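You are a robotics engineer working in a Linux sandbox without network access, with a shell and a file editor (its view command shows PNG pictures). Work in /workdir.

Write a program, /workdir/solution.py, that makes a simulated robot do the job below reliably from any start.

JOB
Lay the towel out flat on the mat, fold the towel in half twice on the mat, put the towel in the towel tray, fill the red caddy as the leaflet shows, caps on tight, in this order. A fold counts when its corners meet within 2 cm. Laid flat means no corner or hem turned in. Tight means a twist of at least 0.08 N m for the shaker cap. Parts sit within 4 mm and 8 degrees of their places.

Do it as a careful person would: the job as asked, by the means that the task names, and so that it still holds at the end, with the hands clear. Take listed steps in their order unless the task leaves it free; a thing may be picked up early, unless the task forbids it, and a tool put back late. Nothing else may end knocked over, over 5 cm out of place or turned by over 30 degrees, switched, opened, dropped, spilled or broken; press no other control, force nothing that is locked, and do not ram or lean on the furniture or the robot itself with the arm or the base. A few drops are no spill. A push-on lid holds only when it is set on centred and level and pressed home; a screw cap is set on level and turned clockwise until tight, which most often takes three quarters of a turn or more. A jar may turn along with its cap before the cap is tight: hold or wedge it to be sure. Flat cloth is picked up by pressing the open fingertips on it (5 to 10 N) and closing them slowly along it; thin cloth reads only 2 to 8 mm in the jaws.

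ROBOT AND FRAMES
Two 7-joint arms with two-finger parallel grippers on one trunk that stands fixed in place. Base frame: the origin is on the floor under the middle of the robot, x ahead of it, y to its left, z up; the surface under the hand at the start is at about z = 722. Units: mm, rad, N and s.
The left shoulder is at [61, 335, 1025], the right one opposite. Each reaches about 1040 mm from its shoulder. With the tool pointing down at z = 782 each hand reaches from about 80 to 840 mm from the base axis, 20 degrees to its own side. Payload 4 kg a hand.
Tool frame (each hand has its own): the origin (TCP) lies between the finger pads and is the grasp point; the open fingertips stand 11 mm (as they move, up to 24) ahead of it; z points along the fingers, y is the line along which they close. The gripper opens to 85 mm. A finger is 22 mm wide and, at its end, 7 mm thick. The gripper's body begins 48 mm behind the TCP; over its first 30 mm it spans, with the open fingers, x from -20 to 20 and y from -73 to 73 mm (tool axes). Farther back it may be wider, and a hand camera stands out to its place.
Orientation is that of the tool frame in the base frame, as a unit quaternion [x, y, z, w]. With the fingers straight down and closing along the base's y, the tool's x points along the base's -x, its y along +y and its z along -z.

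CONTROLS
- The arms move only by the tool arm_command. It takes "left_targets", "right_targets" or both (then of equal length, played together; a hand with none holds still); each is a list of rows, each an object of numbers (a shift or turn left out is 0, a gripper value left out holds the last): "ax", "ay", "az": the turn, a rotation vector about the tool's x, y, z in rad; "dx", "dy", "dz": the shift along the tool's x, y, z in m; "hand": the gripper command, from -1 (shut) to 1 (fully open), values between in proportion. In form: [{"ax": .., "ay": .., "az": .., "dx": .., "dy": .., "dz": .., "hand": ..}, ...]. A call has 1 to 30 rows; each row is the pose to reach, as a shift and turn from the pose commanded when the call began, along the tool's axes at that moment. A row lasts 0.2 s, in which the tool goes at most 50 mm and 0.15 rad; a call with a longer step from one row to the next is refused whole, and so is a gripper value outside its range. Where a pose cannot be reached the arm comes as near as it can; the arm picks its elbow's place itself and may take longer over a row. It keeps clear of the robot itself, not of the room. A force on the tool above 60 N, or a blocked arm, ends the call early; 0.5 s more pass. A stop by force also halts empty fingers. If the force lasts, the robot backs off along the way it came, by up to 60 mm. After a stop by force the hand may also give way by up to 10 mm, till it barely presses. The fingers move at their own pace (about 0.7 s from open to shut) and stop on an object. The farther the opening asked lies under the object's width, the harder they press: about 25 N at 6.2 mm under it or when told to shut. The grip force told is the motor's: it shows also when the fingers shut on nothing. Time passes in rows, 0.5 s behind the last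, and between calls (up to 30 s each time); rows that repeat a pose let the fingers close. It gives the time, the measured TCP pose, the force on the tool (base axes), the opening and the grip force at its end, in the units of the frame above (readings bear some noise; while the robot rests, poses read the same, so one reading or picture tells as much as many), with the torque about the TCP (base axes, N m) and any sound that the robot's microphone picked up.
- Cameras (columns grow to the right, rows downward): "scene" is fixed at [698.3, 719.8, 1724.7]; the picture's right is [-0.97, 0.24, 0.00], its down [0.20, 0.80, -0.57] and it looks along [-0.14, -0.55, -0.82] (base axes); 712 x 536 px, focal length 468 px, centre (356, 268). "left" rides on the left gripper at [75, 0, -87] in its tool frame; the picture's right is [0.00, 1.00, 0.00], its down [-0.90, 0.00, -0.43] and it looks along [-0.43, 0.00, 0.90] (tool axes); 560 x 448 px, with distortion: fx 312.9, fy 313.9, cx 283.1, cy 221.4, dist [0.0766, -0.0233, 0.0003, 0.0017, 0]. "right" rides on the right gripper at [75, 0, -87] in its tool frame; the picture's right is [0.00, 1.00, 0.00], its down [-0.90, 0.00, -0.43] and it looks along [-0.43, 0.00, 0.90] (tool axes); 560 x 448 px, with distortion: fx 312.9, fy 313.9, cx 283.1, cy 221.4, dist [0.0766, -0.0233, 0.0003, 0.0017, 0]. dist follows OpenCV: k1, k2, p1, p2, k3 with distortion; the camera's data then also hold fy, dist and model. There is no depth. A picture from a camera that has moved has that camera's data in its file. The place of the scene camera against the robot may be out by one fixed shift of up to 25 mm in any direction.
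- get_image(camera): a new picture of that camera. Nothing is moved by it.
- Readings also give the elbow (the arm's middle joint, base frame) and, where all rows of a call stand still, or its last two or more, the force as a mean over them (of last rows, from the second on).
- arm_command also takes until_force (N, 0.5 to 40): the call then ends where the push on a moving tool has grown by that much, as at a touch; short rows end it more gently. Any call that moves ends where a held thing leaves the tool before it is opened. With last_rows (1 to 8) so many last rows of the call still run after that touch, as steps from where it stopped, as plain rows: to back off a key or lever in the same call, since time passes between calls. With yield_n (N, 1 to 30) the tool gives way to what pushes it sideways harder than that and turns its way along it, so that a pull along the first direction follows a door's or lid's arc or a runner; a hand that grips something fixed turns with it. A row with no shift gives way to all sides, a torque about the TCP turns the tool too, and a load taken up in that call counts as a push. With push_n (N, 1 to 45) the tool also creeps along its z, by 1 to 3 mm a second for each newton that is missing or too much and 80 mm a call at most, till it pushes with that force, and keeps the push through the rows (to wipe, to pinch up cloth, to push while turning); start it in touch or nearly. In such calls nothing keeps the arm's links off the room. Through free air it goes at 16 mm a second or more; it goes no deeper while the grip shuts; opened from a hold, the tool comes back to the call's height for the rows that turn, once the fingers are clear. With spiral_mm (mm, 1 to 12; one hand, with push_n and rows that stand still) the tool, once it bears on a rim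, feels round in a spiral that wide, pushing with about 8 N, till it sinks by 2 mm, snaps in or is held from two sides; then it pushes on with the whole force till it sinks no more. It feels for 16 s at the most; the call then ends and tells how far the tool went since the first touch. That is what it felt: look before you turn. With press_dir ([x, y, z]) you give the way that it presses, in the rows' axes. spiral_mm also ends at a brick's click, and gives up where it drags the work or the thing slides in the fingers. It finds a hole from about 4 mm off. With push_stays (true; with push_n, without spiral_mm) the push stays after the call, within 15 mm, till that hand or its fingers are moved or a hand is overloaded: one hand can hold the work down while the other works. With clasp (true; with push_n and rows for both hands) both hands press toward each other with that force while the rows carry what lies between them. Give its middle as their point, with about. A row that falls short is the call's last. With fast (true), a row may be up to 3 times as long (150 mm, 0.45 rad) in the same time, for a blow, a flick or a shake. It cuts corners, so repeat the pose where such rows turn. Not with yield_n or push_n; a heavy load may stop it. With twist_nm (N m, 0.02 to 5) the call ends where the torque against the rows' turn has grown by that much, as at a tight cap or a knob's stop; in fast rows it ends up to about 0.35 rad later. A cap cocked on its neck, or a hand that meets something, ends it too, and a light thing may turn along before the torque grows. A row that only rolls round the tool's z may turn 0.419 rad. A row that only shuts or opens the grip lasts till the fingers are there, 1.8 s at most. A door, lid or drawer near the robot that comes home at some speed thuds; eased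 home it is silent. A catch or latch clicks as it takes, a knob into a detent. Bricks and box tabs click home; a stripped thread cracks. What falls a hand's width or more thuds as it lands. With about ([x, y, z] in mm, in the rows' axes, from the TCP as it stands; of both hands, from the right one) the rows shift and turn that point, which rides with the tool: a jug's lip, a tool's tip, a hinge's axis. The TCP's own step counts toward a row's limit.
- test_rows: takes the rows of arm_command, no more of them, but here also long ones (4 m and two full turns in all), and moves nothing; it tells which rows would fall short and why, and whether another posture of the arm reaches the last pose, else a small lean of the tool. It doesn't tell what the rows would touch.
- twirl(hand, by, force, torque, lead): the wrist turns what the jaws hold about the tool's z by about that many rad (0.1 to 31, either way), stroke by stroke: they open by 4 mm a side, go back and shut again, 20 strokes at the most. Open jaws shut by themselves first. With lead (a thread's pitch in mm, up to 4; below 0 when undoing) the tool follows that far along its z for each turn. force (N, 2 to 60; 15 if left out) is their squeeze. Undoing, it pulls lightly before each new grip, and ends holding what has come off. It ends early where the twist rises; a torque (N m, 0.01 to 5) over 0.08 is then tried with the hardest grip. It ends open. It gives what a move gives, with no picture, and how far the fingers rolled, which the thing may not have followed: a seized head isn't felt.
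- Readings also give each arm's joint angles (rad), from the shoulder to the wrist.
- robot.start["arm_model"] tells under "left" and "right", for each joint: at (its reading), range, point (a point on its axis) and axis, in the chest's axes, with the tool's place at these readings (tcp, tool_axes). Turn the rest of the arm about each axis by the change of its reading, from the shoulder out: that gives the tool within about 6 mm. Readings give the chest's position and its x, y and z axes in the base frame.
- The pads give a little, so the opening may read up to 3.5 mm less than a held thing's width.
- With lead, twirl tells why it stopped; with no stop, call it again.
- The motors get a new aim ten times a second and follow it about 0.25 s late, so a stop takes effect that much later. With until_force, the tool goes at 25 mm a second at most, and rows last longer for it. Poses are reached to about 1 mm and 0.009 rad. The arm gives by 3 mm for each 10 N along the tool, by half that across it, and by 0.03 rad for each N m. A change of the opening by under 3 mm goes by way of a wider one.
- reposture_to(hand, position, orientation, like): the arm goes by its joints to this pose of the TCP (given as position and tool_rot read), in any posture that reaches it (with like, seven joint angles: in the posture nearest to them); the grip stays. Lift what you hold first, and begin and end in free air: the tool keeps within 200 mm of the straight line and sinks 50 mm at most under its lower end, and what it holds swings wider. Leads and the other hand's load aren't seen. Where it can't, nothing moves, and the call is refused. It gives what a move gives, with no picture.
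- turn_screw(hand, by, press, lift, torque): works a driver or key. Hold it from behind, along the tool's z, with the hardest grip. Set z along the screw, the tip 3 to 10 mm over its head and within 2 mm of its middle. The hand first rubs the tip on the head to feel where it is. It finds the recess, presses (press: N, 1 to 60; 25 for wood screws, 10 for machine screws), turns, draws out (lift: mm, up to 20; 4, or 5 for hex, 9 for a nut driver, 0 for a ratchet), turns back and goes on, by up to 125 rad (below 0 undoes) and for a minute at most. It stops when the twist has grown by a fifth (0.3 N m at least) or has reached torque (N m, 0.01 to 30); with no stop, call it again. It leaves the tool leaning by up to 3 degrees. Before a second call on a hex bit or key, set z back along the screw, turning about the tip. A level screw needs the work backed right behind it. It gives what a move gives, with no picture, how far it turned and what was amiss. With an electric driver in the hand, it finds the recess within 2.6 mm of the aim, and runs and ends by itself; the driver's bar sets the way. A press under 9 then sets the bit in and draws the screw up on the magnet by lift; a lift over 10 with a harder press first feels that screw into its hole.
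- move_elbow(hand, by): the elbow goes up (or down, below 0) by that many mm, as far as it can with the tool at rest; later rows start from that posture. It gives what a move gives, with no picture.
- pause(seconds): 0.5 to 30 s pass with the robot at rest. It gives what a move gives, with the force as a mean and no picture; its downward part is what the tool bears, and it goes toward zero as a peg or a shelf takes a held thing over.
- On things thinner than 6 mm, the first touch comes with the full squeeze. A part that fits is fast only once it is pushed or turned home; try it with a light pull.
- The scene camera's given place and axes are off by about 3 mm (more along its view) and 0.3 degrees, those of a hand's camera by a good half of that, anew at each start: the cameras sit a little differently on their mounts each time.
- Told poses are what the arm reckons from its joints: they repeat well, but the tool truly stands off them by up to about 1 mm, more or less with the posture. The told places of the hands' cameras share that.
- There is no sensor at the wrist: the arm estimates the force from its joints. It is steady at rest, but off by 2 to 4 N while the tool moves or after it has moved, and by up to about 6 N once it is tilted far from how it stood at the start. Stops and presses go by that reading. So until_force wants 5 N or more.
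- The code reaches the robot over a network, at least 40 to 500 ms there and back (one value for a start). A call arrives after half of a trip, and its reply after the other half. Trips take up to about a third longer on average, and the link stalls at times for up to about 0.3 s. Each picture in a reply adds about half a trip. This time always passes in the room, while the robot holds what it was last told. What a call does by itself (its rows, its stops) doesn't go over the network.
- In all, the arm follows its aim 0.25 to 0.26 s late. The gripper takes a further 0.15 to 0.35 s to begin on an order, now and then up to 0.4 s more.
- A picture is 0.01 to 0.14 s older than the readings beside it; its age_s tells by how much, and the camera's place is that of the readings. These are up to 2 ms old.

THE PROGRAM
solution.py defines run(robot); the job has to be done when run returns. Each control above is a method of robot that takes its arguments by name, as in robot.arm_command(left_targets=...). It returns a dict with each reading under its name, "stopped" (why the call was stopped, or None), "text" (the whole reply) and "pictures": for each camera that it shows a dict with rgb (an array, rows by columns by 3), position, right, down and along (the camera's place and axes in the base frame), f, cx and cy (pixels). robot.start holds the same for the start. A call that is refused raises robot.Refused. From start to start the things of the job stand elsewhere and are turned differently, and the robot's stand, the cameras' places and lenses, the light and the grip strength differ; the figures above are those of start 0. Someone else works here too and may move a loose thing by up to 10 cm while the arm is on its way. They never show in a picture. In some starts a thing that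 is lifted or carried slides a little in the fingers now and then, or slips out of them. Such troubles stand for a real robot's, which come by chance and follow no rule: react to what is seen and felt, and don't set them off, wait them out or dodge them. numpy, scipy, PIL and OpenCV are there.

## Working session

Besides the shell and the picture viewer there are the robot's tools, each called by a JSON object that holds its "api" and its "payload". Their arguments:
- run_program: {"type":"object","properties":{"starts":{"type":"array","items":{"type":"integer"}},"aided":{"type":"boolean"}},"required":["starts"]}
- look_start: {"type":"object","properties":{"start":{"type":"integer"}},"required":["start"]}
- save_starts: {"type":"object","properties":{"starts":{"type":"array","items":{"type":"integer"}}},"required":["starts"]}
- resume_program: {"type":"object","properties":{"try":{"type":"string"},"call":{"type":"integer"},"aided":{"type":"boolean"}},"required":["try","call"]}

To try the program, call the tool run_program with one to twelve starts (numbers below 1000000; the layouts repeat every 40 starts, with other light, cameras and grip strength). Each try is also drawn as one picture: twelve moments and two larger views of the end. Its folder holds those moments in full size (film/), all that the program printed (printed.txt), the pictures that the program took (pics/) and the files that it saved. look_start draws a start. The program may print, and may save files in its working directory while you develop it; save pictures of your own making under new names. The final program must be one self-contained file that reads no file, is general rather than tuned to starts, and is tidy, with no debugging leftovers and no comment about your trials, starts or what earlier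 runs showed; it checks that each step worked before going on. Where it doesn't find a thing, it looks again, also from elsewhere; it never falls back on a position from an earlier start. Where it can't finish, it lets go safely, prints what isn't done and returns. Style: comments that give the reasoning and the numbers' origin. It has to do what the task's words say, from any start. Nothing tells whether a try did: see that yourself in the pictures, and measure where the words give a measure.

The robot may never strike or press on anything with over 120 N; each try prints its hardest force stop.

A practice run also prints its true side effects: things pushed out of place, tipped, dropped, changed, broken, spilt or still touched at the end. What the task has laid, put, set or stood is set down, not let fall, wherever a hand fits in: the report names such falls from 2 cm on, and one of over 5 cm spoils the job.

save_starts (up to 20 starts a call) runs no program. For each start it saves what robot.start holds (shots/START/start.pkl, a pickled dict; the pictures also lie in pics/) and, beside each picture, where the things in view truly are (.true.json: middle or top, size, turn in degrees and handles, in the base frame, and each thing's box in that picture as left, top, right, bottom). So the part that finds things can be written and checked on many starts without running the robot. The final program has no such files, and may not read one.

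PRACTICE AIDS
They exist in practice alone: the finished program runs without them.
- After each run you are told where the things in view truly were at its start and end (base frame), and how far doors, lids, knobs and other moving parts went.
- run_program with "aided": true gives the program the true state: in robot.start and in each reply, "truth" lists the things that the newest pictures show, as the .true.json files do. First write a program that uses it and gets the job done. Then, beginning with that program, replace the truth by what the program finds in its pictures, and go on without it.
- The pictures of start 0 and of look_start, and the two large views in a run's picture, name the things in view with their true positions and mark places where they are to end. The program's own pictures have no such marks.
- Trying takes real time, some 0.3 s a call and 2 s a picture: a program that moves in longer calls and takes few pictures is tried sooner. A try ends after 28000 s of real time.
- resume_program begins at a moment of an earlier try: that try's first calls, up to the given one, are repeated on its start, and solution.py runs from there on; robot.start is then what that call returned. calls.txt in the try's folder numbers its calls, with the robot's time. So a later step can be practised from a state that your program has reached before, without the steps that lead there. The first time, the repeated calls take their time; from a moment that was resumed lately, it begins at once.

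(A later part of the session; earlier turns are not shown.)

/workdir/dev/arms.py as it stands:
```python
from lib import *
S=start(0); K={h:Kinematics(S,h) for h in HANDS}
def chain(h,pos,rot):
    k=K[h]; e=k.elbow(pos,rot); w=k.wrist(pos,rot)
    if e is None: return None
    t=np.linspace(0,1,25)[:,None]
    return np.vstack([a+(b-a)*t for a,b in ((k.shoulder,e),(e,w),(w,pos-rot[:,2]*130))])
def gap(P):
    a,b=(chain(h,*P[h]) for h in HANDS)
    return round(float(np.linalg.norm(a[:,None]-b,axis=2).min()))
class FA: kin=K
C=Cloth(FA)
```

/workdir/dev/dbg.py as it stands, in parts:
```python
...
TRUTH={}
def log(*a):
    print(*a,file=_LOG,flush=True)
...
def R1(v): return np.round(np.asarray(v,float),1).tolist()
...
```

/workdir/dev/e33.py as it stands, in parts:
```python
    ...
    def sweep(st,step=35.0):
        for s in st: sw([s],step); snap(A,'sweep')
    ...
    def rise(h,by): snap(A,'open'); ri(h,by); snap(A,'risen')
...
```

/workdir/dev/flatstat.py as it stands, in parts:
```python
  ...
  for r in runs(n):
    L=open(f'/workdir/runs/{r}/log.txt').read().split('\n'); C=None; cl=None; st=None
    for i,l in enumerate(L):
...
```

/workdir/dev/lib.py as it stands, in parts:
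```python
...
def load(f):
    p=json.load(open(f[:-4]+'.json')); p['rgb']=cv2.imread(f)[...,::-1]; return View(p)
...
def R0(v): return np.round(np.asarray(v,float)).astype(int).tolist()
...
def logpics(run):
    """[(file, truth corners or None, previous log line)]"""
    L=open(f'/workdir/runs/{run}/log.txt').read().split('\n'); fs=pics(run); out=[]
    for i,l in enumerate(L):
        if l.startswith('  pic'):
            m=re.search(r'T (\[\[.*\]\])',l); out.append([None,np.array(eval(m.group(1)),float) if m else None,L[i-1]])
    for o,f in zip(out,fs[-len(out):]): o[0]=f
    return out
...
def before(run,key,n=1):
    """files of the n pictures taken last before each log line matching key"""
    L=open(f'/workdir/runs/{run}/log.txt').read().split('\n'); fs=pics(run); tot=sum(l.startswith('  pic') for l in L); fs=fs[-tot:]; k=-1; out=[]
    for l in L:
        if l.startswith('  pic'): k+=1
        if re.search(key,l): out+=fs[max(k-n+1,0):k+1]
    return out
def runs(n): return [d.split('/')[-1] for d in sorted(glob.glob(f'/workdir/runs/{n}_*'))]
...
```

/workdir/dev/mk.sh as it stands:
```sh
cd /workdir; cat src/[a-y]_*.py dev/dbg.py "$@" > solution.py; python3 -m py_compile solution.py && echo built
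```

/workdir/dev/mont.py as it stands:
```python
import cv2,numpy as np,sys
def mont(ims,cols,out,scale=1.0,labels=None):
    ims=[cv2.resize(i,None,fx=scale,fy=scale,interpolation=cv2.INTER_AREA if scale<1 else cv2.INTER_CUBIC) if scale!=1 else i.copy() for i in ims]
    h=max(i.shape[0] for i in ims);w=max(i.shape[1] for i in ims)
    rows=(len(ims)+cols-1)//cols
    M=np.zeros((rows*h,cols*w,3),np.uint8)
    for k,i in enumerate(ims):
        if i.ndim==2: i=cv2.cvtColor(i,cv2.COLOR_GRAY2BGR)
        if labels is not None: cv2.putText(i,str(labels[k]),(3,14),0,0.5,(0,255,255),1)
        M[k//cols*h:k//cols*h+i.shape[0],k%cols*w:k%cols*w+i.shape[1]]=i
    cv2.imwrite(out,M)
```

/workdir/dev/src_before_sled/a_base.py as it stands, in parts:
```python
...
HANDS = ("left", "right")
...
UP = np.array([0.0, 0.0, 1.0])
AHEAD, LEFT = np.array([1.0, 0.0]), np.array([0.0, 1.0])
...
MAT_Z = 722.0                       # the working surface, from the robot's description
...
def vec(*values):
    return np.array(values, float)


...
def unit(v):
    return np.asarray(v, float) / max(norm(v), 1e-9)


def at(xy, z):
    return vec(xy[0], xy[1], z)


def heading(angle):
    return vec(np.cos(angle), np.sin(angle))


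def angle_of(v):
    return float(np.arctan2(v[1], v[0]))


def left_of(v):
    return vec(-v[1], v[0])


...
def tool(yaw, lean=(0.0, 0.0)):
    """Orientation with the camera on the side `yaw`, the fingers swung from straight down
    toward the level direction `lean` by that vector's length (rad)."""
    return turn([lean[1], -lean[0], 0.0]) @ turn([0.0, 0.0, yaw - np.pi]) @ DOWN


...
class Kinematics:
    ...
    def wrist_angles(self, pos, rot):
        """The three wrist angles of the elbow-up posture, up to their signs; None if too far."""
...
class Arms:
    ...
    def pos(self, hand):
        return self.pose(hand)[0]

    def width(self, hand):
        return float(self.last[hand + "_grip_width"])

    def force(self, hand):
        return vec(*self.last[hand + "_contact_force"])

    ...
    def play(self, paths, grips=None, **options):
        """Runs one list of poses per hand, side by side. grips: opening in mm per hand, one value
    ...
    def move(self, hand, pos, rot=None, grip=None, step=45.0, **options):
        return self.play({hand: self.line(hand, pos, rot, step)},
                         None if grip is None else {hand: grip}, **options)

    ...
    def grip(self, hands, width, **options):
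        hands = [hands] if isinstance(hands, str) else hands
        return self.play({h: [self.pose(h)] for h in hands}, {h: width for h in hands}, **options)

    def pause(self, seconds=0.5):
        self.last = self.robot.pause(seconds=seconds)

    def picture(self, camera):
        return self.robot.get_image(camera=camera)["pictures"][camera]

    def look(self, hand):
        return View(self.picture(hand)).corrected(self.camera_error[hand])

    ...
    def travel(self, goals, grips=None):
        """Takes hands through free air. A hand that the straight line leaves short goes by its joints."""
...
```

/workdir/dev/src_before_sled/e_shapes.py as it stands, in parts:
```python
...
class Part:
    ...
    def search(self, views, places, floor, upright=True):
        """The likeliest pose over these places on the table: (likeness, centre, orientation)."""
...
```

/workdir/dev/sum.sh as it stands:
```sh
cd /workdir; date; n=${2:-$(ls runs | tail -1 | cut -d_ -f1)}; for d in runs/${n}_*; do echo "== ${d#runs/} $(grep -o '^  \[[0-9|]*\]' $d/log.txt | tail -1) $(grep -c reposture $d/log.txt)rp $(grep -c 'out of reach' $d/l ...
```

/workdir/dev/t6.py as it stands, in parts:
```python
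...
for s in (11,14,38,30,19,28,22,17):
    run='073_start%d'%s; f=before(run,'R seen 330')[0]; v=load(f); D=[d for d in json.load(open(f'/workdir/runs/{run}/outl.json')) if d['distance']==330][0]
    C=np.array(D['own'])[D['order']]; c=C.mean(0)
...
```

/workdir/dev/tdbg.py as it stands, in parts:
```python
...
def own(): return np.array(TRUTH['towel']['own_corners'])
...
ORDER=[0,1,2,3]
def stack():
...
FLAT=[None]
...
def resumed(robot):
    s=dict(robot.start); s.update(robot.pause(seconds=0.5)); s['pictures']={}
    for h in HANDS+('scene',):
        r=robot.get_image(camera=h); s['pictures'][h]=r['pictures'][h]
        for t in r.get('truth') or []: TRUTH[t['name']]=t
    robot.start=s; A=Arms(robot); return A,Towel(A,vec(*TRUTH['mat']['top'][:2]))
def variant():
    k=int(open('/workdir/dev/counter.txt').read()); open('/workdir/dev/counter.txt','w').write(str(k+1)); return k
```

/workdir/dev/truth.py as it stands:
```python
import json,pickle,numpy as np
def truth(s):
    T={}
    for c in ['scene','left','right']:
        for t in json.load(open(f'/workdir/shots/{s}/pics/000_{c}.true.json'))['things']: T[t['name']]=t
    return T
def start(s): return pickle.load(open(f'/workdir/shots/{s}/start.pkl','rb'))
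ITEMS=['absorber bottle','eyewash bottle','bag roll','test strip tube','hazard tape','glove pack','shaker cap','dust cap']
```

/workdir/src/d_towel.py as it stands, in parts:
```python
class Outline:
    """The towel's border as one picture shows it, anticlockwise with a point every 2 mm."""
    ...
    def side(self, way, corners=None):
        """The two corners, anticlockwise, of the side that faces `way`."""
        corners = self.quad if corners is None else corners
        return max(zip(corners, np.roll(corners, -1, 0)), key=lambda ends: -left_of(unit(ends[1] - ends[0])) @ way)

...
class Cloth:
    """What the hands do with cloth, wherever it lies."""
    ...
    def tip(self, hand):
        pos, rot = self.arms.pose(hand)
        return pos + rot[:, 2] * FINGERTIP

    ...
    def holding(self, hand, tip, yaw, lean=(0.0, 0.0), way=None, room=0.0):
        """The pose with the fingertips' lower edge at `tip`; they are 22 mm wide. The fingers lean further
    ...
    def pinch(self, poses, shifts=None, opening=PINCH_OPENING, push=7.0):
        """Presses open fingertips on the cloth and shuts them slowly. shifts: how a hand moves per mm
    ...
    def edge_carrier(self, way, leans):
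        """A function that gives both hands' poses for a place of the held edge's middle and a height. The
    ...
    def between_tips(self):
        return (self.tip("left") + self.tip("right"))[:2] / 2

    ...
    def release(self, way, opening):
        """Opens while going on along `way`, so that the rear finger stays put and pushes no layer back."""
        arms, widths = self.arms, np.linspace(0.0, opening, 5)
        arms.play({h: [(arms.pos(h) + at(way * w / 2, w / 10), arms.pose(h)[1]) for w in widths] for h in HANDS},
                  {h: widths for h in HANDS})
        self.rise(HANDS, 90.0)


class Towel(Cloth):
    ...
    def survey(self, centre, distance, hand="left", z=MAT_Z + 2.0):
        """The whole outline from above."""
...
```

```bash
cd /workdir; for n in 075 076 077 078; do bash dev/sum.sh '^R|out of' $n 200; done
```

```text
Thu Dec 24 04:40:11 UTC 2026
== 075_start11   [326|118] 0rp 0oor
R z132 tip [483,100,859] [[-38,5,-102],[-36,6,-111],[-26,14,-122],[-33,13,-114]] top 165 [4.8,4.1]
R z98 tip [483,4,826] [[-37,11,-99],[-32,31,-103],[-26,47,-103],[-31,44,-102]] top 131 [4.8,4.1]
R z14 tip [484,-140,742] [[-40,77,-16],[-31,100,-19],[-24,117,-19],[-28,115,-16]] top 50 [4.8,4.1]
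R end tip [483,-187,827] [[-42,89,-101],[-33,113,-104],[-25,133,-104],[-28,131,-101]] top 44 [44.0,44.0]
R 47 [[-10,-28],[-1,-4],[7,16],[4,14]] dz 3 top 44
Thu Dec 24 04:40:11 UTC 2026
== 076_start11   [326|48] 0rp 0oor
R z132 tip [483,-125,860] [[-32,-4,-104],[-31,-4,-113],[-22,0,-125],[-29,1,-115]] top 166 [4.8,4.1]
R z75 tip [483,-30,802] [[-37,-60,-78],[-34,-63,-79],[-24,-68,-79],[-32,-50,-79]] top 108 [4.8,4.1]
R z14 tip [483,34,743] [[-39,-97,-17],[-37,-99,-18],[-28,-104,-19],[-35,-89,-20]] top 51 [4.8,4.1]
R end tip [483,82,826] [[-44,-119,-100],[-43,-121,-101],[-33,-126,-102],[-41,-112,-103]] top 22 [44.0,43.7]
R 16 [[-4,0],[-3,-2],[7,-6],[-1,8]] dz 3 top 22
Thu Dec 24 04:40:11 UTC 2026
== 077_start11   [326|59] 0rp 1oor
R z132 tip [483,-125,858] [[-32,-9,-99],[-28,3,-113],[-21,8,-125],[-25,16,-122]] top 157 [4.4,4.1]
R z75 tip [483,-30,802] [[-42,-66,-78],[-37,-70,-79],[-26,-70,-79],[-31,-58,-79]] top 97 [4.4,4.1]
R z21 tip [483,35,749] [[-43,-101,-23],[-37,-106,-23],[-25,-111,-26],[-30,-100,-26]] top 45 [4.4,4.1]
  [326|59] n3 l [394,136,844]>[433,114,800] w24.1 F[3,-2,0] r [622,70,852]>[626,72,821] w23.7 F[-1,-1,0]  ['left hand out of reach,: row 2 (row 2: joint 4 at its end (1 is at the shoulder); short by 
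R end tip [445,97,789] [[-2,-141,-63],[3,-146,-63],[17,-153,-66],[12,-142,-66]] top 24 [24.1,23.7]
R 23 [[-10,4],[-4,0],[10,-8],[4,4]] dz 3 top 24
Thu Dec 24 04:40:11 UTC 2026
== 078_start11   [325|70] 0rp 0oor
R z132 tip [483,20,859] [[-33,-2,-109],[-32,-1,-116],[-20,12,-123],[-28,12,-111]] top 163 [4.8,4.1]
R z75 tip [482,-76,803] [[-35,36,-79],[-30,62,-80],[-23,78,-80],[-31,71,-77]] top 107 [4.8,4.1]
R z18 tip [483,-140,746] [[-35,81,-21],[-30,103,-23],[-23,118,-23],[-30,110,-19]] top 51 [4.8,4.1]
R end tip [484,-176,829] [[-38,86,-104],[-32,111,-106],[-25,128,-106],[-31,121,-103]] top 41 [24.1,24.4]
R 44 [[-6,-26],[0,0],[6,16],[0,10]] dz 3 top 41
```

```bash
cd /workdir; grep -B3 -A4 "R w right" runs/074_start11/log.txt | cut -c1-200; grep -B1 "R w left" runs/074_start11/log.txt; cd dev; python3 - <<'E'
from lib import *
for r in runs('073'):
    L=open(f'/workdir/runs/{r}/log.txt').read().split('\n')
    if not os.path.exists(f'/workdir/runs/{r}/outl.json'): continue
    D=[d for d in json.load(open(f'/workdir/runs/{r}/outl.json')) if d['distance'] in (330,380)]
    for i,l in enumerate(L):
        if l.startswith('> pinch_layers left'):
            a=eval(re.sub(r'\] \[','],[',re.search(r'\[.*\]',l).group(0))); p,u=map(np.array,a); o=D[1]['order']
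            T=[np.array(eval(re.search(r'T (\[\[.*\]\])',m).group(1)))[o] for m in L[i-4:i+20] if m.startswith('  pic')][:3]
            nxt=[m for m in L[i:] if m.startswith('R seen 330')][0]
            print(r,[R0((t[:,:2]-p)@left_of(unit(u))) for t in T],re.search(r'\[\[.*',nxt).group(0))
E
```

```text
  [300|410] n12 r [636,-88,751]>[639,-87,749] w4.1 F[-1,-2,9] {'push_n': 9.0, 'press_dir': [0.21822962308086827, 4.319013887111739e-16, 0.9758974493306056]} 
< pinch_layers None
  pic 3 right T [[454,28,725],[450,-194,724],[452,-196,723],[458,29,723]] 0.39 757.0
R w right 4.1
> lay_down [560.0, -135.0] [-0.0, -1.0] 110.0
  [303|417] n3 l [468,-91,798]>[466,-90,793] w5.2 F[1,-4,0] r [639,-87,798]>[637,-87,791] w4.1 F[-1,-1,-1]  
  pic 4 left T [[451,13,725],[442,-178,724],[444,-180,723],[455,15,723]] 0.34 802.0
R sweep tip [480, -90, 773] [[-38,-88,-49],[-36,-90,-50],[-25,105,-50],[-29,103,-48]] top 80 [5.2, 4.1]
  pic 2 left T [[433,20,725],[434,-190,723],[436,-194,723],[437,23,723]] 0.45 757.0
R w left 5.2
073_start11 [[-146, -147, 150, 148], [-110, -112, 115, 112], [-115, -116, 118, 116]] [[-7,-23],[1,3],[3,11],[2,9]] dz 4 top 36
073_start14 [[-143, -147, 150, 150], [-98, -104, 113, 111], [-102, -108, 113, 113]] [[-19,-42],[3,12],[10,14],[5,16]] dz 1 top 44
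073_start17 [[-150, -146, 147, 146], [-116, -110, 109, 103], [-119, -114, 114, 110]] [[-2,-9],[3,4],[0,4],[-1,1]] dz 2 top 21
073_start19 [[-147, -149, 146, 145], [-105, -116, 102, 100], [-105, -117, 107, 105]] [[-11,-12],[0,4],[6,4],[6,5]] dz 5 top 29
073_start22 [[-150, -150, 144, 142], [-114, -120, 106, 102], [-120, -128, 110, 108]] [[-16,-12],[3,10],[8,4],[5,-2]] dz 15 top 28
073_start28 [[-149, -147, 149, 140], [-102, -114, 110, 99], [-100, -117, 113, 100]] [[-7,-13],[7,6],[-6,6],[5,2]] dz 17 top 30
073_start30 [[-148, -151, 146, 149], [-99, -110, 104, 103], [-107, -114, 106, 101]] [[-3,-18],[7,4],[1,6],[-4,7]] dz 2 top 31
073_start32 [[-145, -148, 145, 148], [-108, -114, 106, 108], [-117, -120, 112, 114]] [[1,-10],[3,0],[0,4],[-5,6]] dz 8 top 26
073_start38 [[-146, -152, 143, 151], [-103, -115, 103, 108], [-107, -120, 110, 115]] [[-6,-20],[4,0],[11,9],[-10,11]] dz 1 top 33
073_start9 [[-117, -146, 149, 148], [-79, -104, 113, 111], [-79, -109, 114, 112]] [[-18,-32],[3,1],[16,22],[-2,9]] dz 4 top 28
```

```bash
cd /workdir/dev; python3 - <<'E'
from arms import *
k=K['left']
for lean in (1.0,0.85,0.7):
  for x in (482,520):
    print(lean,x,[(y,z,round(float(k.wrist_angles(at((x,y),722+z)-tool(0,(lean,0))[:,2]*24,tool(0,(lean,0)))[2]),2),gap({'left':(at((x,y),722+z)-tool(0,(lean,0))[:,2]*24,tool(0,(lean,0))),'right':C.holding('right',vec(x+152,y,722+z),0,vec(-0.22,0))})) for y,z in ((50,140),(0,140),(-90,150),(-90,10),(-190,10))])
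E
cd ..; cat > dev/e35.py <<'E'
def snap(A,w,cam='left'):
    A.picture(cam); C=own()[ORDER]; t=(Cloth(A).tip('left')); log('R',w,'tip',R0(t),str(R0(C-t)).replace(', ',','),'top',round(TRUTH['towel']['top_z']-722),[A.width(h) for h in HANDS])
def body(robot):
    A,T=resumed(robot); ORDER[:]=json.load(open('/workdir/runs/073_start11/outl.json'))[-1]['order']; FLAT[0]=own()
    k=variant(); H=116.0
    lean,stretch=[(1.0,0.0),(1.0,7.0),(0.6,16.0)][k]
    way=-LEFT; c=T.between_tips(); end=vec(c[0],-185)
    st0=T.edge_carrier(way,lambda z:(vec(lean,0),vec(-0.22,0)))
    def st(*a):
        s=st0(*a); s['right']=(s['right'][0]+vec(stretch,0,0),s['right'][1]); return s
    T.sweep([st(c,50.0,0.0),st(c,H+30,0.0)],30.0); snap(A,'hang')
    P=[(185,H+16),(180,H+6),(90,H-41),(55,45),(25,14)]
    for i,(d,z) in enumerate(P):
        T.sweep([st(end-way*d,z)],25.0)
        if i in (2,len(P)-1): snap(A,'z%d'%z)
    T.sweep([st(end,4.0)],8.0); T.release(way,44.0); snap(A,'end'); log('R',*stack())
E
bash dev/mk.sh dev/tdbg.py dev/e35.py; echo 0 > dev/counter.txt
```

```text
1.0 482 [(50, 140, -2.95, 276), (0, 140, -2.81, 255), (-90, 150, -2.52, 194), (-90, 10, -2.86, 219), (-190, 10, -2.52, 185)]
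1.0 520 [(50, 140, -2.9, 272), (0, 140, -2.77, 251), (-90, 150, -2.48, 191), (-90, 10, -2.82, 207), (-190, 10, -2.48, 180)]
0.85 482 [(50, 140, -2.7, 258), (0, 140, -2.55, 234), (-90, 150, -2.27, 176), (-90, 10, -2.7, 211), (-190, 10, -2.33, 172)]
0.85 520 [(50, 140, -2.64, 254), (0, 140, -2.49, 230), (-90, 150, -2.21, 173), (-90, 10, -2.64, 195), (-190, 10, -2.27, 164)]
0.7 482 [(50, 140, -2.31, 235), (0, 140, -2.19, 213), (-90, 150, -1.95, 160), (-90, 10, -2.44, 198), (-190, 10, -2.08, 159)]
0.7 520 [(50, 140, -2.22, 231), (0, 140, -2.1, 209), (-90, 150, -1.87, 156), (-90, 10, -2.35, 176), (-190, 10, -1.99, 148)]
built
```

{"api": "resume_program", "payload": {"try": "074_start11", "call": 125, "aided": true}}

```text
start 11: the program ran to its end; ended at 322 s after 17 calls; force stops 0; side effects: none; picture: runs/079_start11/film.png
truly, at the start (base frame, mm): towel middle [863.0, 188.0, 739.0], its own corners [[804.0, 228.0, 723.0], [902.0, 251.0, 723.0], [947.0, 176.0, 742.0], [773.0, 44.0, 723.0]], 32% lying open; mat top [650.0, 5.0, 722.0], turned -90.0 degrees; tray top [560.0, -390.0, 724.0], turned -90.0 degrees; spill kit caddy middle [519.0, 466.0, 736.0], turned 103.0 degrees; absorber bottle middle [742.0, 518.0, 757.0], turned -65.0 degrees; eyewash bottle middle [848.0, 284.0, 757.0], turned -98.0 degrees; bag roll middle [770.0, 390.0, 755.0], turned -46.0 degrees; test strip tube middle [666.0, 463.0, 750.0], turned 137.0 degrees; hazard tape middle [600.0, 139.0, 731.0], turned -51.0 degrees; glove pack middle [704.0, 329.0, 750.0], turned -14.0 degrees; shaker cap middle [668.0, 522.0, 727.0], turned -147.0 degrees; dust cap middle [436.0, 205.0, 732.0], turned -81.0 degrees
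truly, at the end (base frame, mm): towel middle [547.0, -152.0, 730.0], its own corners [[455.0, -72.0, 726.0], [442.0, -120.0, 725.0], [450.0, -94.0, 723.0], [459.0, -72.0, 723.0]], 25% lying open; mat top [650.0, 5.0, 722.0], turned -90.0 degrees; tray top [560.0, -390.0, 724.0], turned -90.0 degrees; spill kit caddy middle [519.0, 466.0, 736.0], turned 103.0 degrees; absorber bottle middle [742.0, 518.0, 757.0], turned -65.0 degrees; eyewash bottle middle [848.0, 284.0, 757.0], turned -98.0 degrees; bag roll middle [770.0, 390.0, 755.0], turned -46.0 degrees; test strip tube middle [666.0, 463.0, 750.0], turned 137.0 degrees; glove pack middle [704.0, 329.0, 750.0], turned -14.0 degrees; shaker cap middle [668.0, 522.0, 727.0], turned -147.0 degrees; towel tray middle [560.0, -390.0, 735.0], turned -90.0 degrees; leaflet middle [902.0, -416.0, 804.0], turned -89.0 degrees
```

{"api": "resume_program", "payload": {"try": "074_start11", "call": 125, "aided": true}}

```text
start 11: the program ran to its end; ended at 323 s after 17 calls; force stops 0; side effects: none; picture: runs/080_start11/film.png
truly, at the start (base frame, mm): towel middle [863.0, 188.0, 739.0], its own corners [[804.0, 228.0, 723.0], [902.0, 251.0, 723.0], [947.0, 176.0, 742.0], [773.0, 44.0, 723.0]], 32% lying open; mat top [650.0, 5.0, 722.0], turned -90.0 degrees; tray top [560.0, -390.0, 724.0], turned -90.0 degrees; spill kit caddy middle [519.0, 466.0, 736.0], turned 103.0 degrees; absorber bottle middle [742.0, 518.0, 757.0], turned -65.0 degrees; eyewash bottle middle [848.0, 284.0, 757.0], turned -98.0 degrees; bag roll middle [770.0, 390.0, 755.0], turned -46.0 degrees; test strip tube middle [666.0, 463.0, 750.0], turned 137.0 degrees; hazard tape middle [600.0, 139.0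, 731.0], turned -51.0 degrees; glove pack middle [704.0, 329.0, 750.0], turned -14.0 degrees; shaker cap middle [668.0, 522.0, 727.0], turned -147.0 degrees; dust cap middle [436.0, 205.0, 732.0], turned -81.0 degrees
truly, at the end (base frame, mm): towel middle [550.0, -153.0, 730.0], its own corners [[457.0, -74.0, 724.0], [444.0, -122.0, 726.0], [455.0, -94.0, 723.0], [460.0, -77.0, 723.0]], 25% lying open; mat top [650.0, 5.0, 722.0], turned -90.0 degrees; tray top [560.0, -390.0, 724.0], turned -90.0 degrees; spill kit caddy middle [519.0, 466.0, 736.0], turned 103.0 degrees; absorber bottle middle [742.0, 518.0, 757.0], turned -65.0 degrees; eyewash bottle middle [848.0, 284.0, 757.0], turned -98.0 degrees; bag roll middle [770.0, 390.0, 755.0], turned -46.0 degrees; test strip tube middle [666.0, 463.0, 750.0], turned 137.0 degrees; glove pack middle [704.0, 329.0, 750.0], turned -14.0 degrees; shaker cap middle [668.0, 522.0, 727.0], turned -147.0 degrees; towel tray middle [560.0, -390.0, 735.0], turned -90.0 degrees; leaflet middle [902.0, -416.0, 804.0], turned -89.0 degrees
```

{"api": "resume_program", "payload": {"try": "074_start11", "call": 125, "aided": true}}

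```text
start 11: the program ran to its end; ended at 309 s after 7 calls; force stops 0; side effects: sk cloth is still touched; picture: runs/081_start11/film.png
truly, at the start (base frame, mm): towel middle [863.0, 188.0, 739.0], its own corners [[804.0, 228.0, 723.0], [902.0, 251.0, 723.0], [947.0, 176.0, 742.0], [773.0, 44.0, 723.0]], 32% lying open; mat top [650.0, 5.0, 722.0], turned -90.0 degrees; tray top [560.0, -390.0, 724.0], turned -90.0 degrees; spill kit caddy middle [519.0, 466.0, 736.0], turned 103.0 degrees; absorber bottle middle [742.0, 518.0, 757.0], turned -65.0 degrees; eyewash bottle middle [848.0, 284.0, 757.0], turned -98.0 degrees; bag roll middle [770.0, 390.0, 755.0], turned -46.0 degrees; test strip tube middle [666.0, 463.0, 750.0], turned 137.0 degrees; hazard tape middle [600.0, 139.0, 731.0], turned -51.0 degrees; glove pack middle [704.0, 329.0, 750.0], turned -14.0 degrees; shaker cap middle [668.0, 522.0, 727.0], turned -147.0 degrees; dust cap middle [436.0, 205.0, 732.0], turned -81.0 degrees
truly, at the end (base frame, mm): towel middle [552.0, -27.0, 813.0], its own corners [[455.0, -19.0, 749.0], [459.0, -25.0, 756.0], [461.0, -22.0, 746.0], [463.0, -21.0, 740.0]], 7% lying open; mat top [650.0, 5.0, 722.0], turned -90.0 degrees; tray top [560.0, -390.0, 724.0], turned -90.0 degrees; spill kit caddy middle [519.0, 466.0, 736.0], turned 103.0 degrees; absorber bottle middle [742.0, 518.0, 757.0], turned -65.0 degrees; eyewash bottle middle [848.0, 284.0, 757.0], turned -98.0 degrees; test strip tube middle [666.0, 463.0, 750.0], turned 137.0 degrees; hazard tape middle [600.0, 139.0, 731.0], turned -51.0 degrees; shaker cap middle [668.0, 522.0, 727.0], turned -147.0 degrees; dust cap middle [436.0, 205.0, 732.0], turned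 -81.0 degrees; towel tray middle [560.0, -390.0, 735.0], turned -90.0 degrees
```

```bash
cd /workdir; for n in 079 080 081; do bash dev/sum.sh '^R|out of' $n 200; done; cd dev; python3 - <<'E'
from lib import *
fs=sum([before(runs(n)[0],'R (hang|z|end)') for n in ('079','080','081')],[])
mont([cv2.imread(f)[30:400,100:460] for f in fs],4,'/tmp/a.png',0.75,range(len(fs)))
E
```

```text
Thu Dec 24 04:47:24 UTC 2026
== 079_start11   [321|130] 0rp 0oor
R hang tip [482,-90,870] [[-29,0,-109],[-29,3,-116],[-19,1,-126],[-25,2,-121]] top 173 [5.2,4.1]
R z75 tip [481,-95,806] [[-35,25,-83],[-30,54,-83],[-20,79,-83],[-26,80,-81]] top 108 [5.2,4.1]
R z14 tip [482,-160,745] [[-37,73,-20],[-29,98,-22],[-19,119,-22],[-23,119,-19]] top 46 [5.2,4.1]
R end tip [481,-206,830] [[-39,86,-105],[-31,112,-107],[-22,134,-107],[-26,134,-104]] top 40 [44.0,44.0]
R 51 [[-10,-30],[-2,-4],[8,18],[4,18]] dz 3 top 40
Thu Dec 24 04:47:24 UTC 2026
== 080_start11   [323|75] 0rp 0oor
R hang tip [481,-90,872] [[-24,-6,-113],[-23,-4,-122],[-16,2,-128],[-23,6,-123]] top 173 [5.2,4.1]
R z75 tip [481,-95,805] [[-31,22,-81],[-23,57,-82],[-19,73,-82],[-22,78,-81]] top 107 [5.2,4.1]
R z14 tip [481,-160,745] [[-34,71,-20],[-23,100,-22],[-18,115,-22],[-21,118,-21]] top 47 [5.2,4.1]
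R end tip [481,-206,830] [[-37,84,-104],[-26,112,-107],[-21,129,-107],[-24,132,-106]] top 40 [44.4,44.0]
R 50 [[-10,-30],[1,-2],[6,15],[3,18]] dz 3 top 40
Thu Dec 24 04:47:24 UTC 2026
== 081_start11   [309|41] 0rp 1oor
R hang tip [484,-90,869] [[-26,-2,-107],[-24,0,-117],[-21,6,-124],[-29,8,-115]] top 177 [5.2,4.1]
  [309|41] n4 l [468,0,880]>[469,-24,883] w5.2 F[7,-4,1] r [654,-1,880]>[652,-26,882] w4.1 F[-7,-1,0]  ['right hand out of reach,: row 3 (row 3: joint 4 at its end (1 is at the shoulder); short by 5.
R EXC (robot)|         ~~~~^^^^^^^|  File "solution.py",line 1743,in body|    T.sweep([st(end-way*d,z)],25.0)|    ~~~~~~~^^^^^^^^^^^^^^^^^^^^^^^^|  File "solution.py",line 696,in sweep|    raise S
```

View /tmp/a.png

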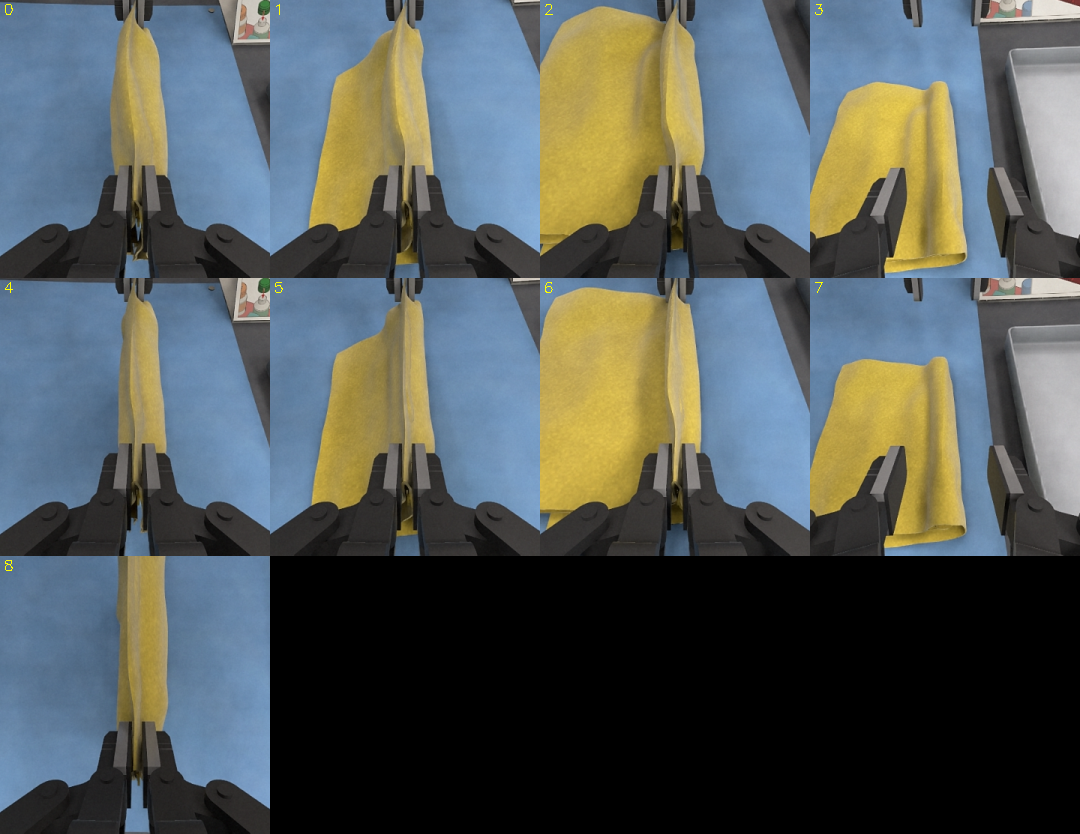

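```bash
cd /workdir; cat > dev/e36.py <<'E'
def snap(A,w,cam='left'):
    A.picture(cam); C=own()[ORDER]; t=(Cloth(A).tip('left')); log('R',w,'tip',R0(t),str(R0(C-(0,0,722))).replace(', ',','),'top',round(TRUTH['towel']['top_z']-722),[A.width(h) for h in HANDS])
def scoop(T,hand,xy,inside,band,tilt,lean,push=8.0):
    op=band+14.0; yaw=angle_of(-left_of(inside))
    tip=at(xy+inside*(band-op/2),MAT_Z+2.0+tilt*op/2)
    T.pinch({hand:T.holding(hand,tip,yaw,inside*tilt+heading(yaw)*lean,heading(yaw),60.0)},{hand:inside},op,push)
def body(robot):
    A,T=resumed(robot); ORDER[:]=json.load(open('/workdir/runs/073_start11/outl.json'))[-1]['order']; FLAT[0]=own()
    o=Outline(A.look('left')); k=variant(); band=[26.0,18.0,34.0][k]; snap(A,'before')
    near,far=o.side(-LEFT); u=unit(far-near); n=left_of(u); f2,n2=o.side(LEFT)
    T.check_hold=lambda h:None
    scoop(T,'left',near+u*16,n,band,0.08,0.0); snap(A,'L')
    leans=(vec(0.3,-0.45),vec(-0.22,0.0))
    T.sweep([{'left':T.holding('left',T.tip('left')+UP*7,0.0,leans[0])}])
    scoop(T,'right',far-u*20,n,band,0.2,0.0); snap(A,'R','right')
    st=T.edge_carrier(n,lambda z:leans); c=T.between_tips(); L=296-2*band
    T.sweep([st(c+n*0.12*L,45.0)],20.0); snap(A,'up')
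    T.sweep([st(c+n*0.3*L,80.0),st(c+n*0.5*L,95.0)],20.0); snap(A,'mid')
    T.sweep([st(c+n*0.75*L,70.0),st(c+n*0.93*L,30.0),st(c+n*L,12.0)],20.0); snap(A,'down')
    T.release(n,36.0); snap(A,'end'); T.survey(c+n*190,330.0)
E
bash dev/mk.sh dev/tdbg.py dev/e36.py; echo 0 > dev/counter.txt
```

```text
built
```

{"api": "resume_program", "payload": {"try": "073_start11", "call": 109, "aided": true}}

```text
start 11: the program ran to its end; ended at 309 s after 29 calls; force stops 0; side effects: none; picture: runs/082_start11/film.png
truly, at the start (base frame, mm): towel middle [863.0, 188.0, 739.0], its own corners [[804.0, 228.0, 723.0], [902.0, 251.0, 723.0], [947.0, 176.0, 742.0], [773.0, 44.0, 723.0]], 32% lying open; mat top [650.0, 5.0, 722.0], turned -90.0 degrees; tray top [560.0, -390.0, 724.0], turned -90.0 degrees; spill kit caddy middle [519.0, 466.0, 736.0], turned 103.0 degrees; absorber bottle middle [742.0, 518.0, 757.0], turned -65.0 degrees; eyewash bottle middle [848.0, 284.0, 757.0], turned -98.0 degrees; bag roll middle [770.0, 390.0, 755.0], turned -46.0 degrees; test strip tube middle [666.0, 463.0, 750.0], turned 137.0 degrees; hazard tape middle [600.0, 139.0, 731.0], turned -51.0 degrees; glove pack middle [704.0, 329.0, 750.0], turned -14.0 degrees; shaker cap middle [668.0, 522.0, 727.0], turned -147.0 degrees; dust cap middle [436.0, 205.0, 732.0], turned -81.0 degrees
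truly, at the end (base frame, mm): towel middle [553.0, -14.0, 727.0], its own corners [[451.0, 56.0, 725.0], [450.0, 48.0, 732.0], [535.0, -85.0, 736.0], [456.0, 58.0, 723.0]], 26% lying open; mat top [650.0, 5.0, 722.0], turned -90.0 degrees; tray top [560.0, -390.0, 724.0], turned -90.0 degrees; spill kit caddy middle [519.0, 466.0, 736.0], turned 103.0 degrees; absorber bottle middle [742.0, 518.0, 757.0], turned -65.0 degrees; eyewash bottle middle [848.0, 284.0, 757.0], turned -98.0 degrees; bag roll middle [770.0, 390.0, 755.0], turned -46.0 degrees; test strip tube middle [666.0, 463.0, 750.0], turned 137.0 degrees; hazard tape middle [600.0, 139.0, 731.0], turned -51.0 degrees; glove pack middle [704.0, 329.0, 750.0], turned -14.0 degrees; shaker cap middle [668.0, 522.0, 727.0], turned -147.0 degrees; dust cap middle [436.0, 205.0, 732.0], turned -81.0 degrees; towel tray middle [560.0, -390.0, 735.0], turned -90.0 degrees; lockout padlock middle [490.0, -743.0, 755.0], turned -8.0 degrees
```

```bash
cd /workdir; bash dev/sum.sh '^R|out of' 082 200; cd dev; python3 - <<'E'
from lib import *
fs=sum([before(runs(n)[0],'R (L|R|up|mid|down|end|seen)') for n in ('082',)],[])
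mont([cv2.imread(f)[30:448,80:480] for f in fs],4,'/tmp/a.png',0.8,range(len(fs)))
E
```

```text
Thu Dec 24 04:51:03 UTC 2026
== 082_start11   [305|104] 0rp 0oor
R before tip [556,-33,1122] [[459,-235,1],[463,-236,1],[460,61,1],[455,59,3]] top 15 [85.1,85.1]
R L tip [475,-215,724] [[457,-216,14],[463,-217,0],[454,52,1],[449,50,3]] top 16 [1.9,85.1]
R R tip [475,-214,731] [[454,-209,15],[465,-225,1],[457,53,1],[452,51,3]] top 29 [1.9,4.1]
R up tip [474,-181,767] [[453,-177,51],[474,-234,1],[458,59,1],[453,57,3]] top 70 [1.9,4.1]
R mid tip [472,-91,821] [[452,-86,104],[552,-161,1],[457,58,1],[453,56,3]] top 124 [1.9,4.1]
R down tip [472,32,736] [[451,36,20],[534,-85,15],[456,58,1],[452,56,3]] top 38 [1.9,4.1]
R end tip [471,50,831] [[450,48,10],[535,-85,14],[456,58,1],[451,56,3]] top 34 [35.9,35.5]
R seen 330 [202,204,150,150] 164 [[-23,29],[62,-104],[-17,39],[-22,37]] dz 13 top 34
```

View /tmp/a.png

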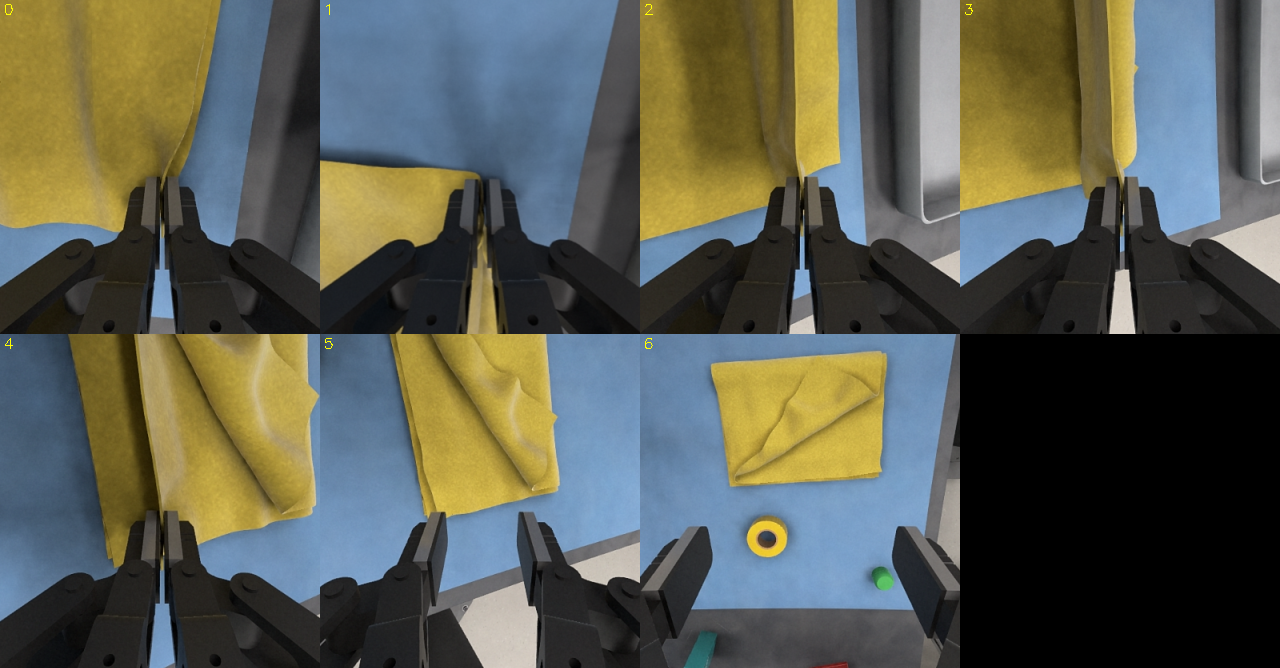

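```bash
cd /workdir; cat > dev/e37.py <<'E'
def snap(A,w,cam='left'):
    A.picture(cam); C=own()[ORDER]; t=(Cloth(A).tip('left')); log('R',w,'tip',R0(t),str(R0(C-(0,0,722))).replace(', ',','),'top',round(TRUTH['towel']['top_z']-722),A.width('left'))
def scoop(T,hand,xy,inside,yaw,band,dh,push,gap=7.0):
    A=T.arms; op=band+gap
    def pose(w,z=None):
        tilt=min(dh/(w+7.0),0.16); p,r=T.holding(hand,at(xy+inside*(band-w/2),MAT_Z+2.0+dh/2),yaw,inside*tilt,heading(yaw),60.0)
        return (p if z is None else at(p,z)),r
    p,r=pose(op); A.travel({hand:(p+UP*40,r)},{hand:op}); A.move(hand,p+UP*6,step=8.0); A.pause(); t0=vec(*A.last[hand+'_torque']); f0=A.force(hand)
    A.move(hand,p,step=4.0); A.play({hand:[(p,r)]*5},push_n=push,push_stays=True); log('R press',R1(A.pos(hand)[2]-p[2]),R0(A.force(hand)-f0),np.round(vec(*A.last[hand+'_torque'])-t0,3))
    ws=np.r_[op,np.linspace(op,0,8),0,0]; z=A.pos(hand)[2]
    A.play({hand:[pose(w,z) for w in ws]},{hand:ws},push_n=push)
def body(robot):
    A,T=resumed(robot); ORDER[:]=json.load(open('/workdir/runs/073_start11/outl.json'))[-1]['order']; FLAT[0]=own()
    o=Outline(A.look('left')); k=variant()
    for sgn,(band,dh,push) in zip((-1,1),[((26,1.5,12),(26,2.5,12)),((36,2.0,12),(36,0.0,12))][k]):
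        near,far=sorted(o.side(LEFT*sgn),key=lambda p:p[0]); u=unit(far-near); n=-left_of(u)*sgn
        if sgn>0: near=at(own()[ORDER][2],0)[:2]
        log('R trial',band,dh,push); scoop(T,'left',near+u*16,n,angle_of(u),band,dh,push); snap(A,'L')
        T.rise(['left'],25.0); snap(A,'up'); T.rise(['left'],-20.0); A.grip('left',40.0); T.rise(['left'],60.0); A.picture('left')
E
bash dev/mk.sh dev/tdbg.py dev/e37.py; echo 0 > dev/counter.txt
```

```text
built
```

{"api": "resume_program", "payload": {"try": "073_start11", "call": 109, "aided": true}}

```text
start 11: the program ran to its end; ended at 305 s after 31 calls; force stops 0; side effects: none; picture: runs/083_start11/film.png
truly, at the start (base frame, mm): towel middle [863.0, 188.0, 739.0], its own corners [[804.0, 228.0, 723.0], [902.0, 251.0, 723.0], [947.0, 176.0, 742.0], [773.0, 44.0, 723.0]], 32% lying open; mat top [650.0, 5.0, 722.0], turned -90.0 degrees; tray top [560.0, -390.0, 724.0], turned -90.0 degrees; spill kit caddy middle [519.0, 466.0, 736.0], turned 103.0 degrees; absorber bottle middle [742.0, 518.0, 757.0], turned -65.0 degrees; eyewash bottle middle [848.0, 284.0, 757.0], turned -98.0 degrees; bag roll middle [770.0, 390.0, 755.0], turned -46.0 degrees; test strip tube middle [666.0, 463.0, 750.0], turned 137.0 degrees; hazard tape middle [600.0, 139.0, 731.0], turned -51.0 degrees; glove pack middle [704.0, 329.0, 750.0], turned -14.0 degrees; shaker cap middle [668.0, 522.0, 727.0], turned -147.0 degrees; dust cap middle [436.0, 205.0, 732.0], turned -81.0 degrees
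truly, at the end (base frame, mm): towel middle [547.0, -87.0, 725.0], its own corners [[454.0, 55.0, 731.0], [450.0, -222.0, 723.0], [456.0, -238.0, 723.0], [453.0, 60.0, 723.0]], 51% lying open; mat top [650.0, 5.0, 722.0], turned -90.0 degrees; tray top [560.0, -390.0, 724.0], turned -90.0 degrees; spill kit caddy middle [519.0, 466.0, 736.0], turned 103.0 degrees; absorber bottle middle [742.0, 518.0, 757.0], turned -65.0 degrees; eyewash bottle middle [848.0, 284.0, 757.0], turned -98.0 degrees; bag roll middle [770.0, 390.0, 755.0], turned -46.0 degrees; test strip tube middle [666.0, 463.0, 750.0], turned 137.0 degrees; hazard tape middle [600.0, 139.0, 731.0], turned -51.0 degrees; glove pack middle [704.0, 329.0, 750.0], turned -14.0 degrees; shaker cap middle [668.0, 522.0, 727.0], turned -147.0 degrees; towel tray middle [560.0, -390.0, 735.0], turned -90.0 degrees; lockout padlock middle [490.0, -743.0, 755.0], turned -8.0 degrees
```

{"api": "resume_program", "payload": {"try": "073_start11", "call": 109, "aided": true}}

```text
start 11: the program ran to its end; ended at 307 s after 31 calls; force stops 0; side effects: none; picture: runs/084_start11/film.png
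truly, at the start (base frame, mm): towel middle [863.0, 188.0, 739.0], its own corners [[804.0, 228.0, 723.0], [902.0, 251.0, 723.0], [947.0, 176.0, 742.0], [773.0, 44.0, 723.0]], 32% lying open; mat top [650.0, 5.0, 722.0], turned -90.0 degrees; tray top [560.0, -390.0, 724.0], turned -90.0 degrees; spill kit caddy middle [519.0, 466.0, 736.0], turned 103.0 degrees; absorber bottle middle [742.0, 518.0, 757.0], turned -65.0 degrees; eyewash bottle middle [848.0, 284.0, 757.0], turned -98.0 degrees; bag roll middle [770.0, 390.0, 755.0], turned -46.0 degrees; test strip tube middle [666.0, 463.0, 750.0], turned 137.0 degrees; hazard tape middle [600.0, 139.0, 731.0], turned -51.0 degrees; glove pack middle [704.0, 329.0, 750.0], turned -14.0 degrees; shaker cap middle [668.0, 522.0, 727.0], turned -147.0 degrees; dust cap middle [436.0, 205.0, 732.0], turned -81.0 degrees
truly, at the end (base frame, mm): towel middle [547.0, -79.0, 725.0], its own corners [[459.0, 52.0, 734.0], [450.0, -220.0, 723.0], [455.0, -219.0, 723.0], [454.0, 56.0, 723.0]], 49% lying open; mat top [650.0, 5.0, 722.0], turned -90.0 degrees; tray top [560.0, -390.0, 724.0], turned -90.0 degrees; spill kit caddy middle [519.0, 466.0, 736.0], turned 103.0 degrees; absorber bottle middle [742.0, 518.0, 757.0], turned -65.0 degrees; eyewash bottle middle [848.0, 284.0, 757.0], turned -98.0 degrees; bag roll middle [770.0, 390.0, 755.0], turned -46.0 degrees; test strip tube middle [666.0, 463.0, 750.0], turned 137.0 degrees; hazard tape middle [600.0, 139.0, 731.0], turned -51.0 degrees; glove pack middle [704.0, 329.0, 750.0], turned -14.0 degrees; shaker cap middle [668.0, 522.0, 727.0], turned -147.0 degrees; dust cap middle [436.0, 205.0, 732.0], turned -81.0 degrees; towel tray middle [560.0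, -390.0, 735.0], turned -90.0 degrees; lockout padlock middle [490.0, -743.0, 755.0], turned -8.0 degrees
```

```bash
cd /workdir; for n in 083 084; do bash dev/sum.sh '^R|out of' $n 200; done; cd dev; python3 - <<'E'
from lib import *
fs=sum([before(runs(n)[0],'R (L|up)') for n in ('083','084')],[])
mont([cv2.imread(f)[170:400,160:400] for f in fs],4,'/tmp/a.png',1.3,range(len(fs)))
E
```

```text
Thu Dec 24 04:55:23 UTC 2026
== 083_start11   [304|85] 0rp 0oor
R trial 26 1.5 12
R press -2.1 [-1,0,12] [ 0.19  0.24 -0.23]
R L tip [474,-216,725] [[460,-218,16],[462,-221,0],[457,57,1],[453,55,3]] top 19 2.2
R up tip [473,-211,739] [[459,-214,30],[462,-232,1],[457,57,1],[453,55,3]] top 32 1.9
R trial 26 2.5 12
R press -2.7 [-3,1,9] [ 0.2  -0.1  -0.12]
R L tip [472,25,724] [[453,-227,1],[460,-245,1],[458,26,1],[460,26,15]] top 16 3.0
R up tip [468,25,741] [[453,-228,1],[460,-245,1],[456,48,1],[456,27,33]] top 34 3.0
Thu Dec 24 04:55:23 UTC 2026
== 084_start11   [306|72] 0rp 0oor
R trial 36 2.0 12
R press -4.0 [0,0,12] [ 0.16  0.35 -0.12]
R L tip [474,-208,724] [[460,-213,7],[464,-213,1],[458,59,1],[454,57,3]] top 18 10.4
R up tip [473,-202,739] [[458,-207,22],[461,-207,14],[458,59,1],[454,57,3]] top 33 10.4
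R trial 36 0.0 12
R press -3.0 [-2,-1,8] [-0.3   0.04  0.05]
R L tip [477,26,724] [[450,-220,1],[455,-219,1],[474,52,1],[473,26,21]] top 21 3.0
R up tip [474,26,742] [[450,-220,1],[455,-219,1],[464,64,1],[470,26,39]] top 39 1.9
```

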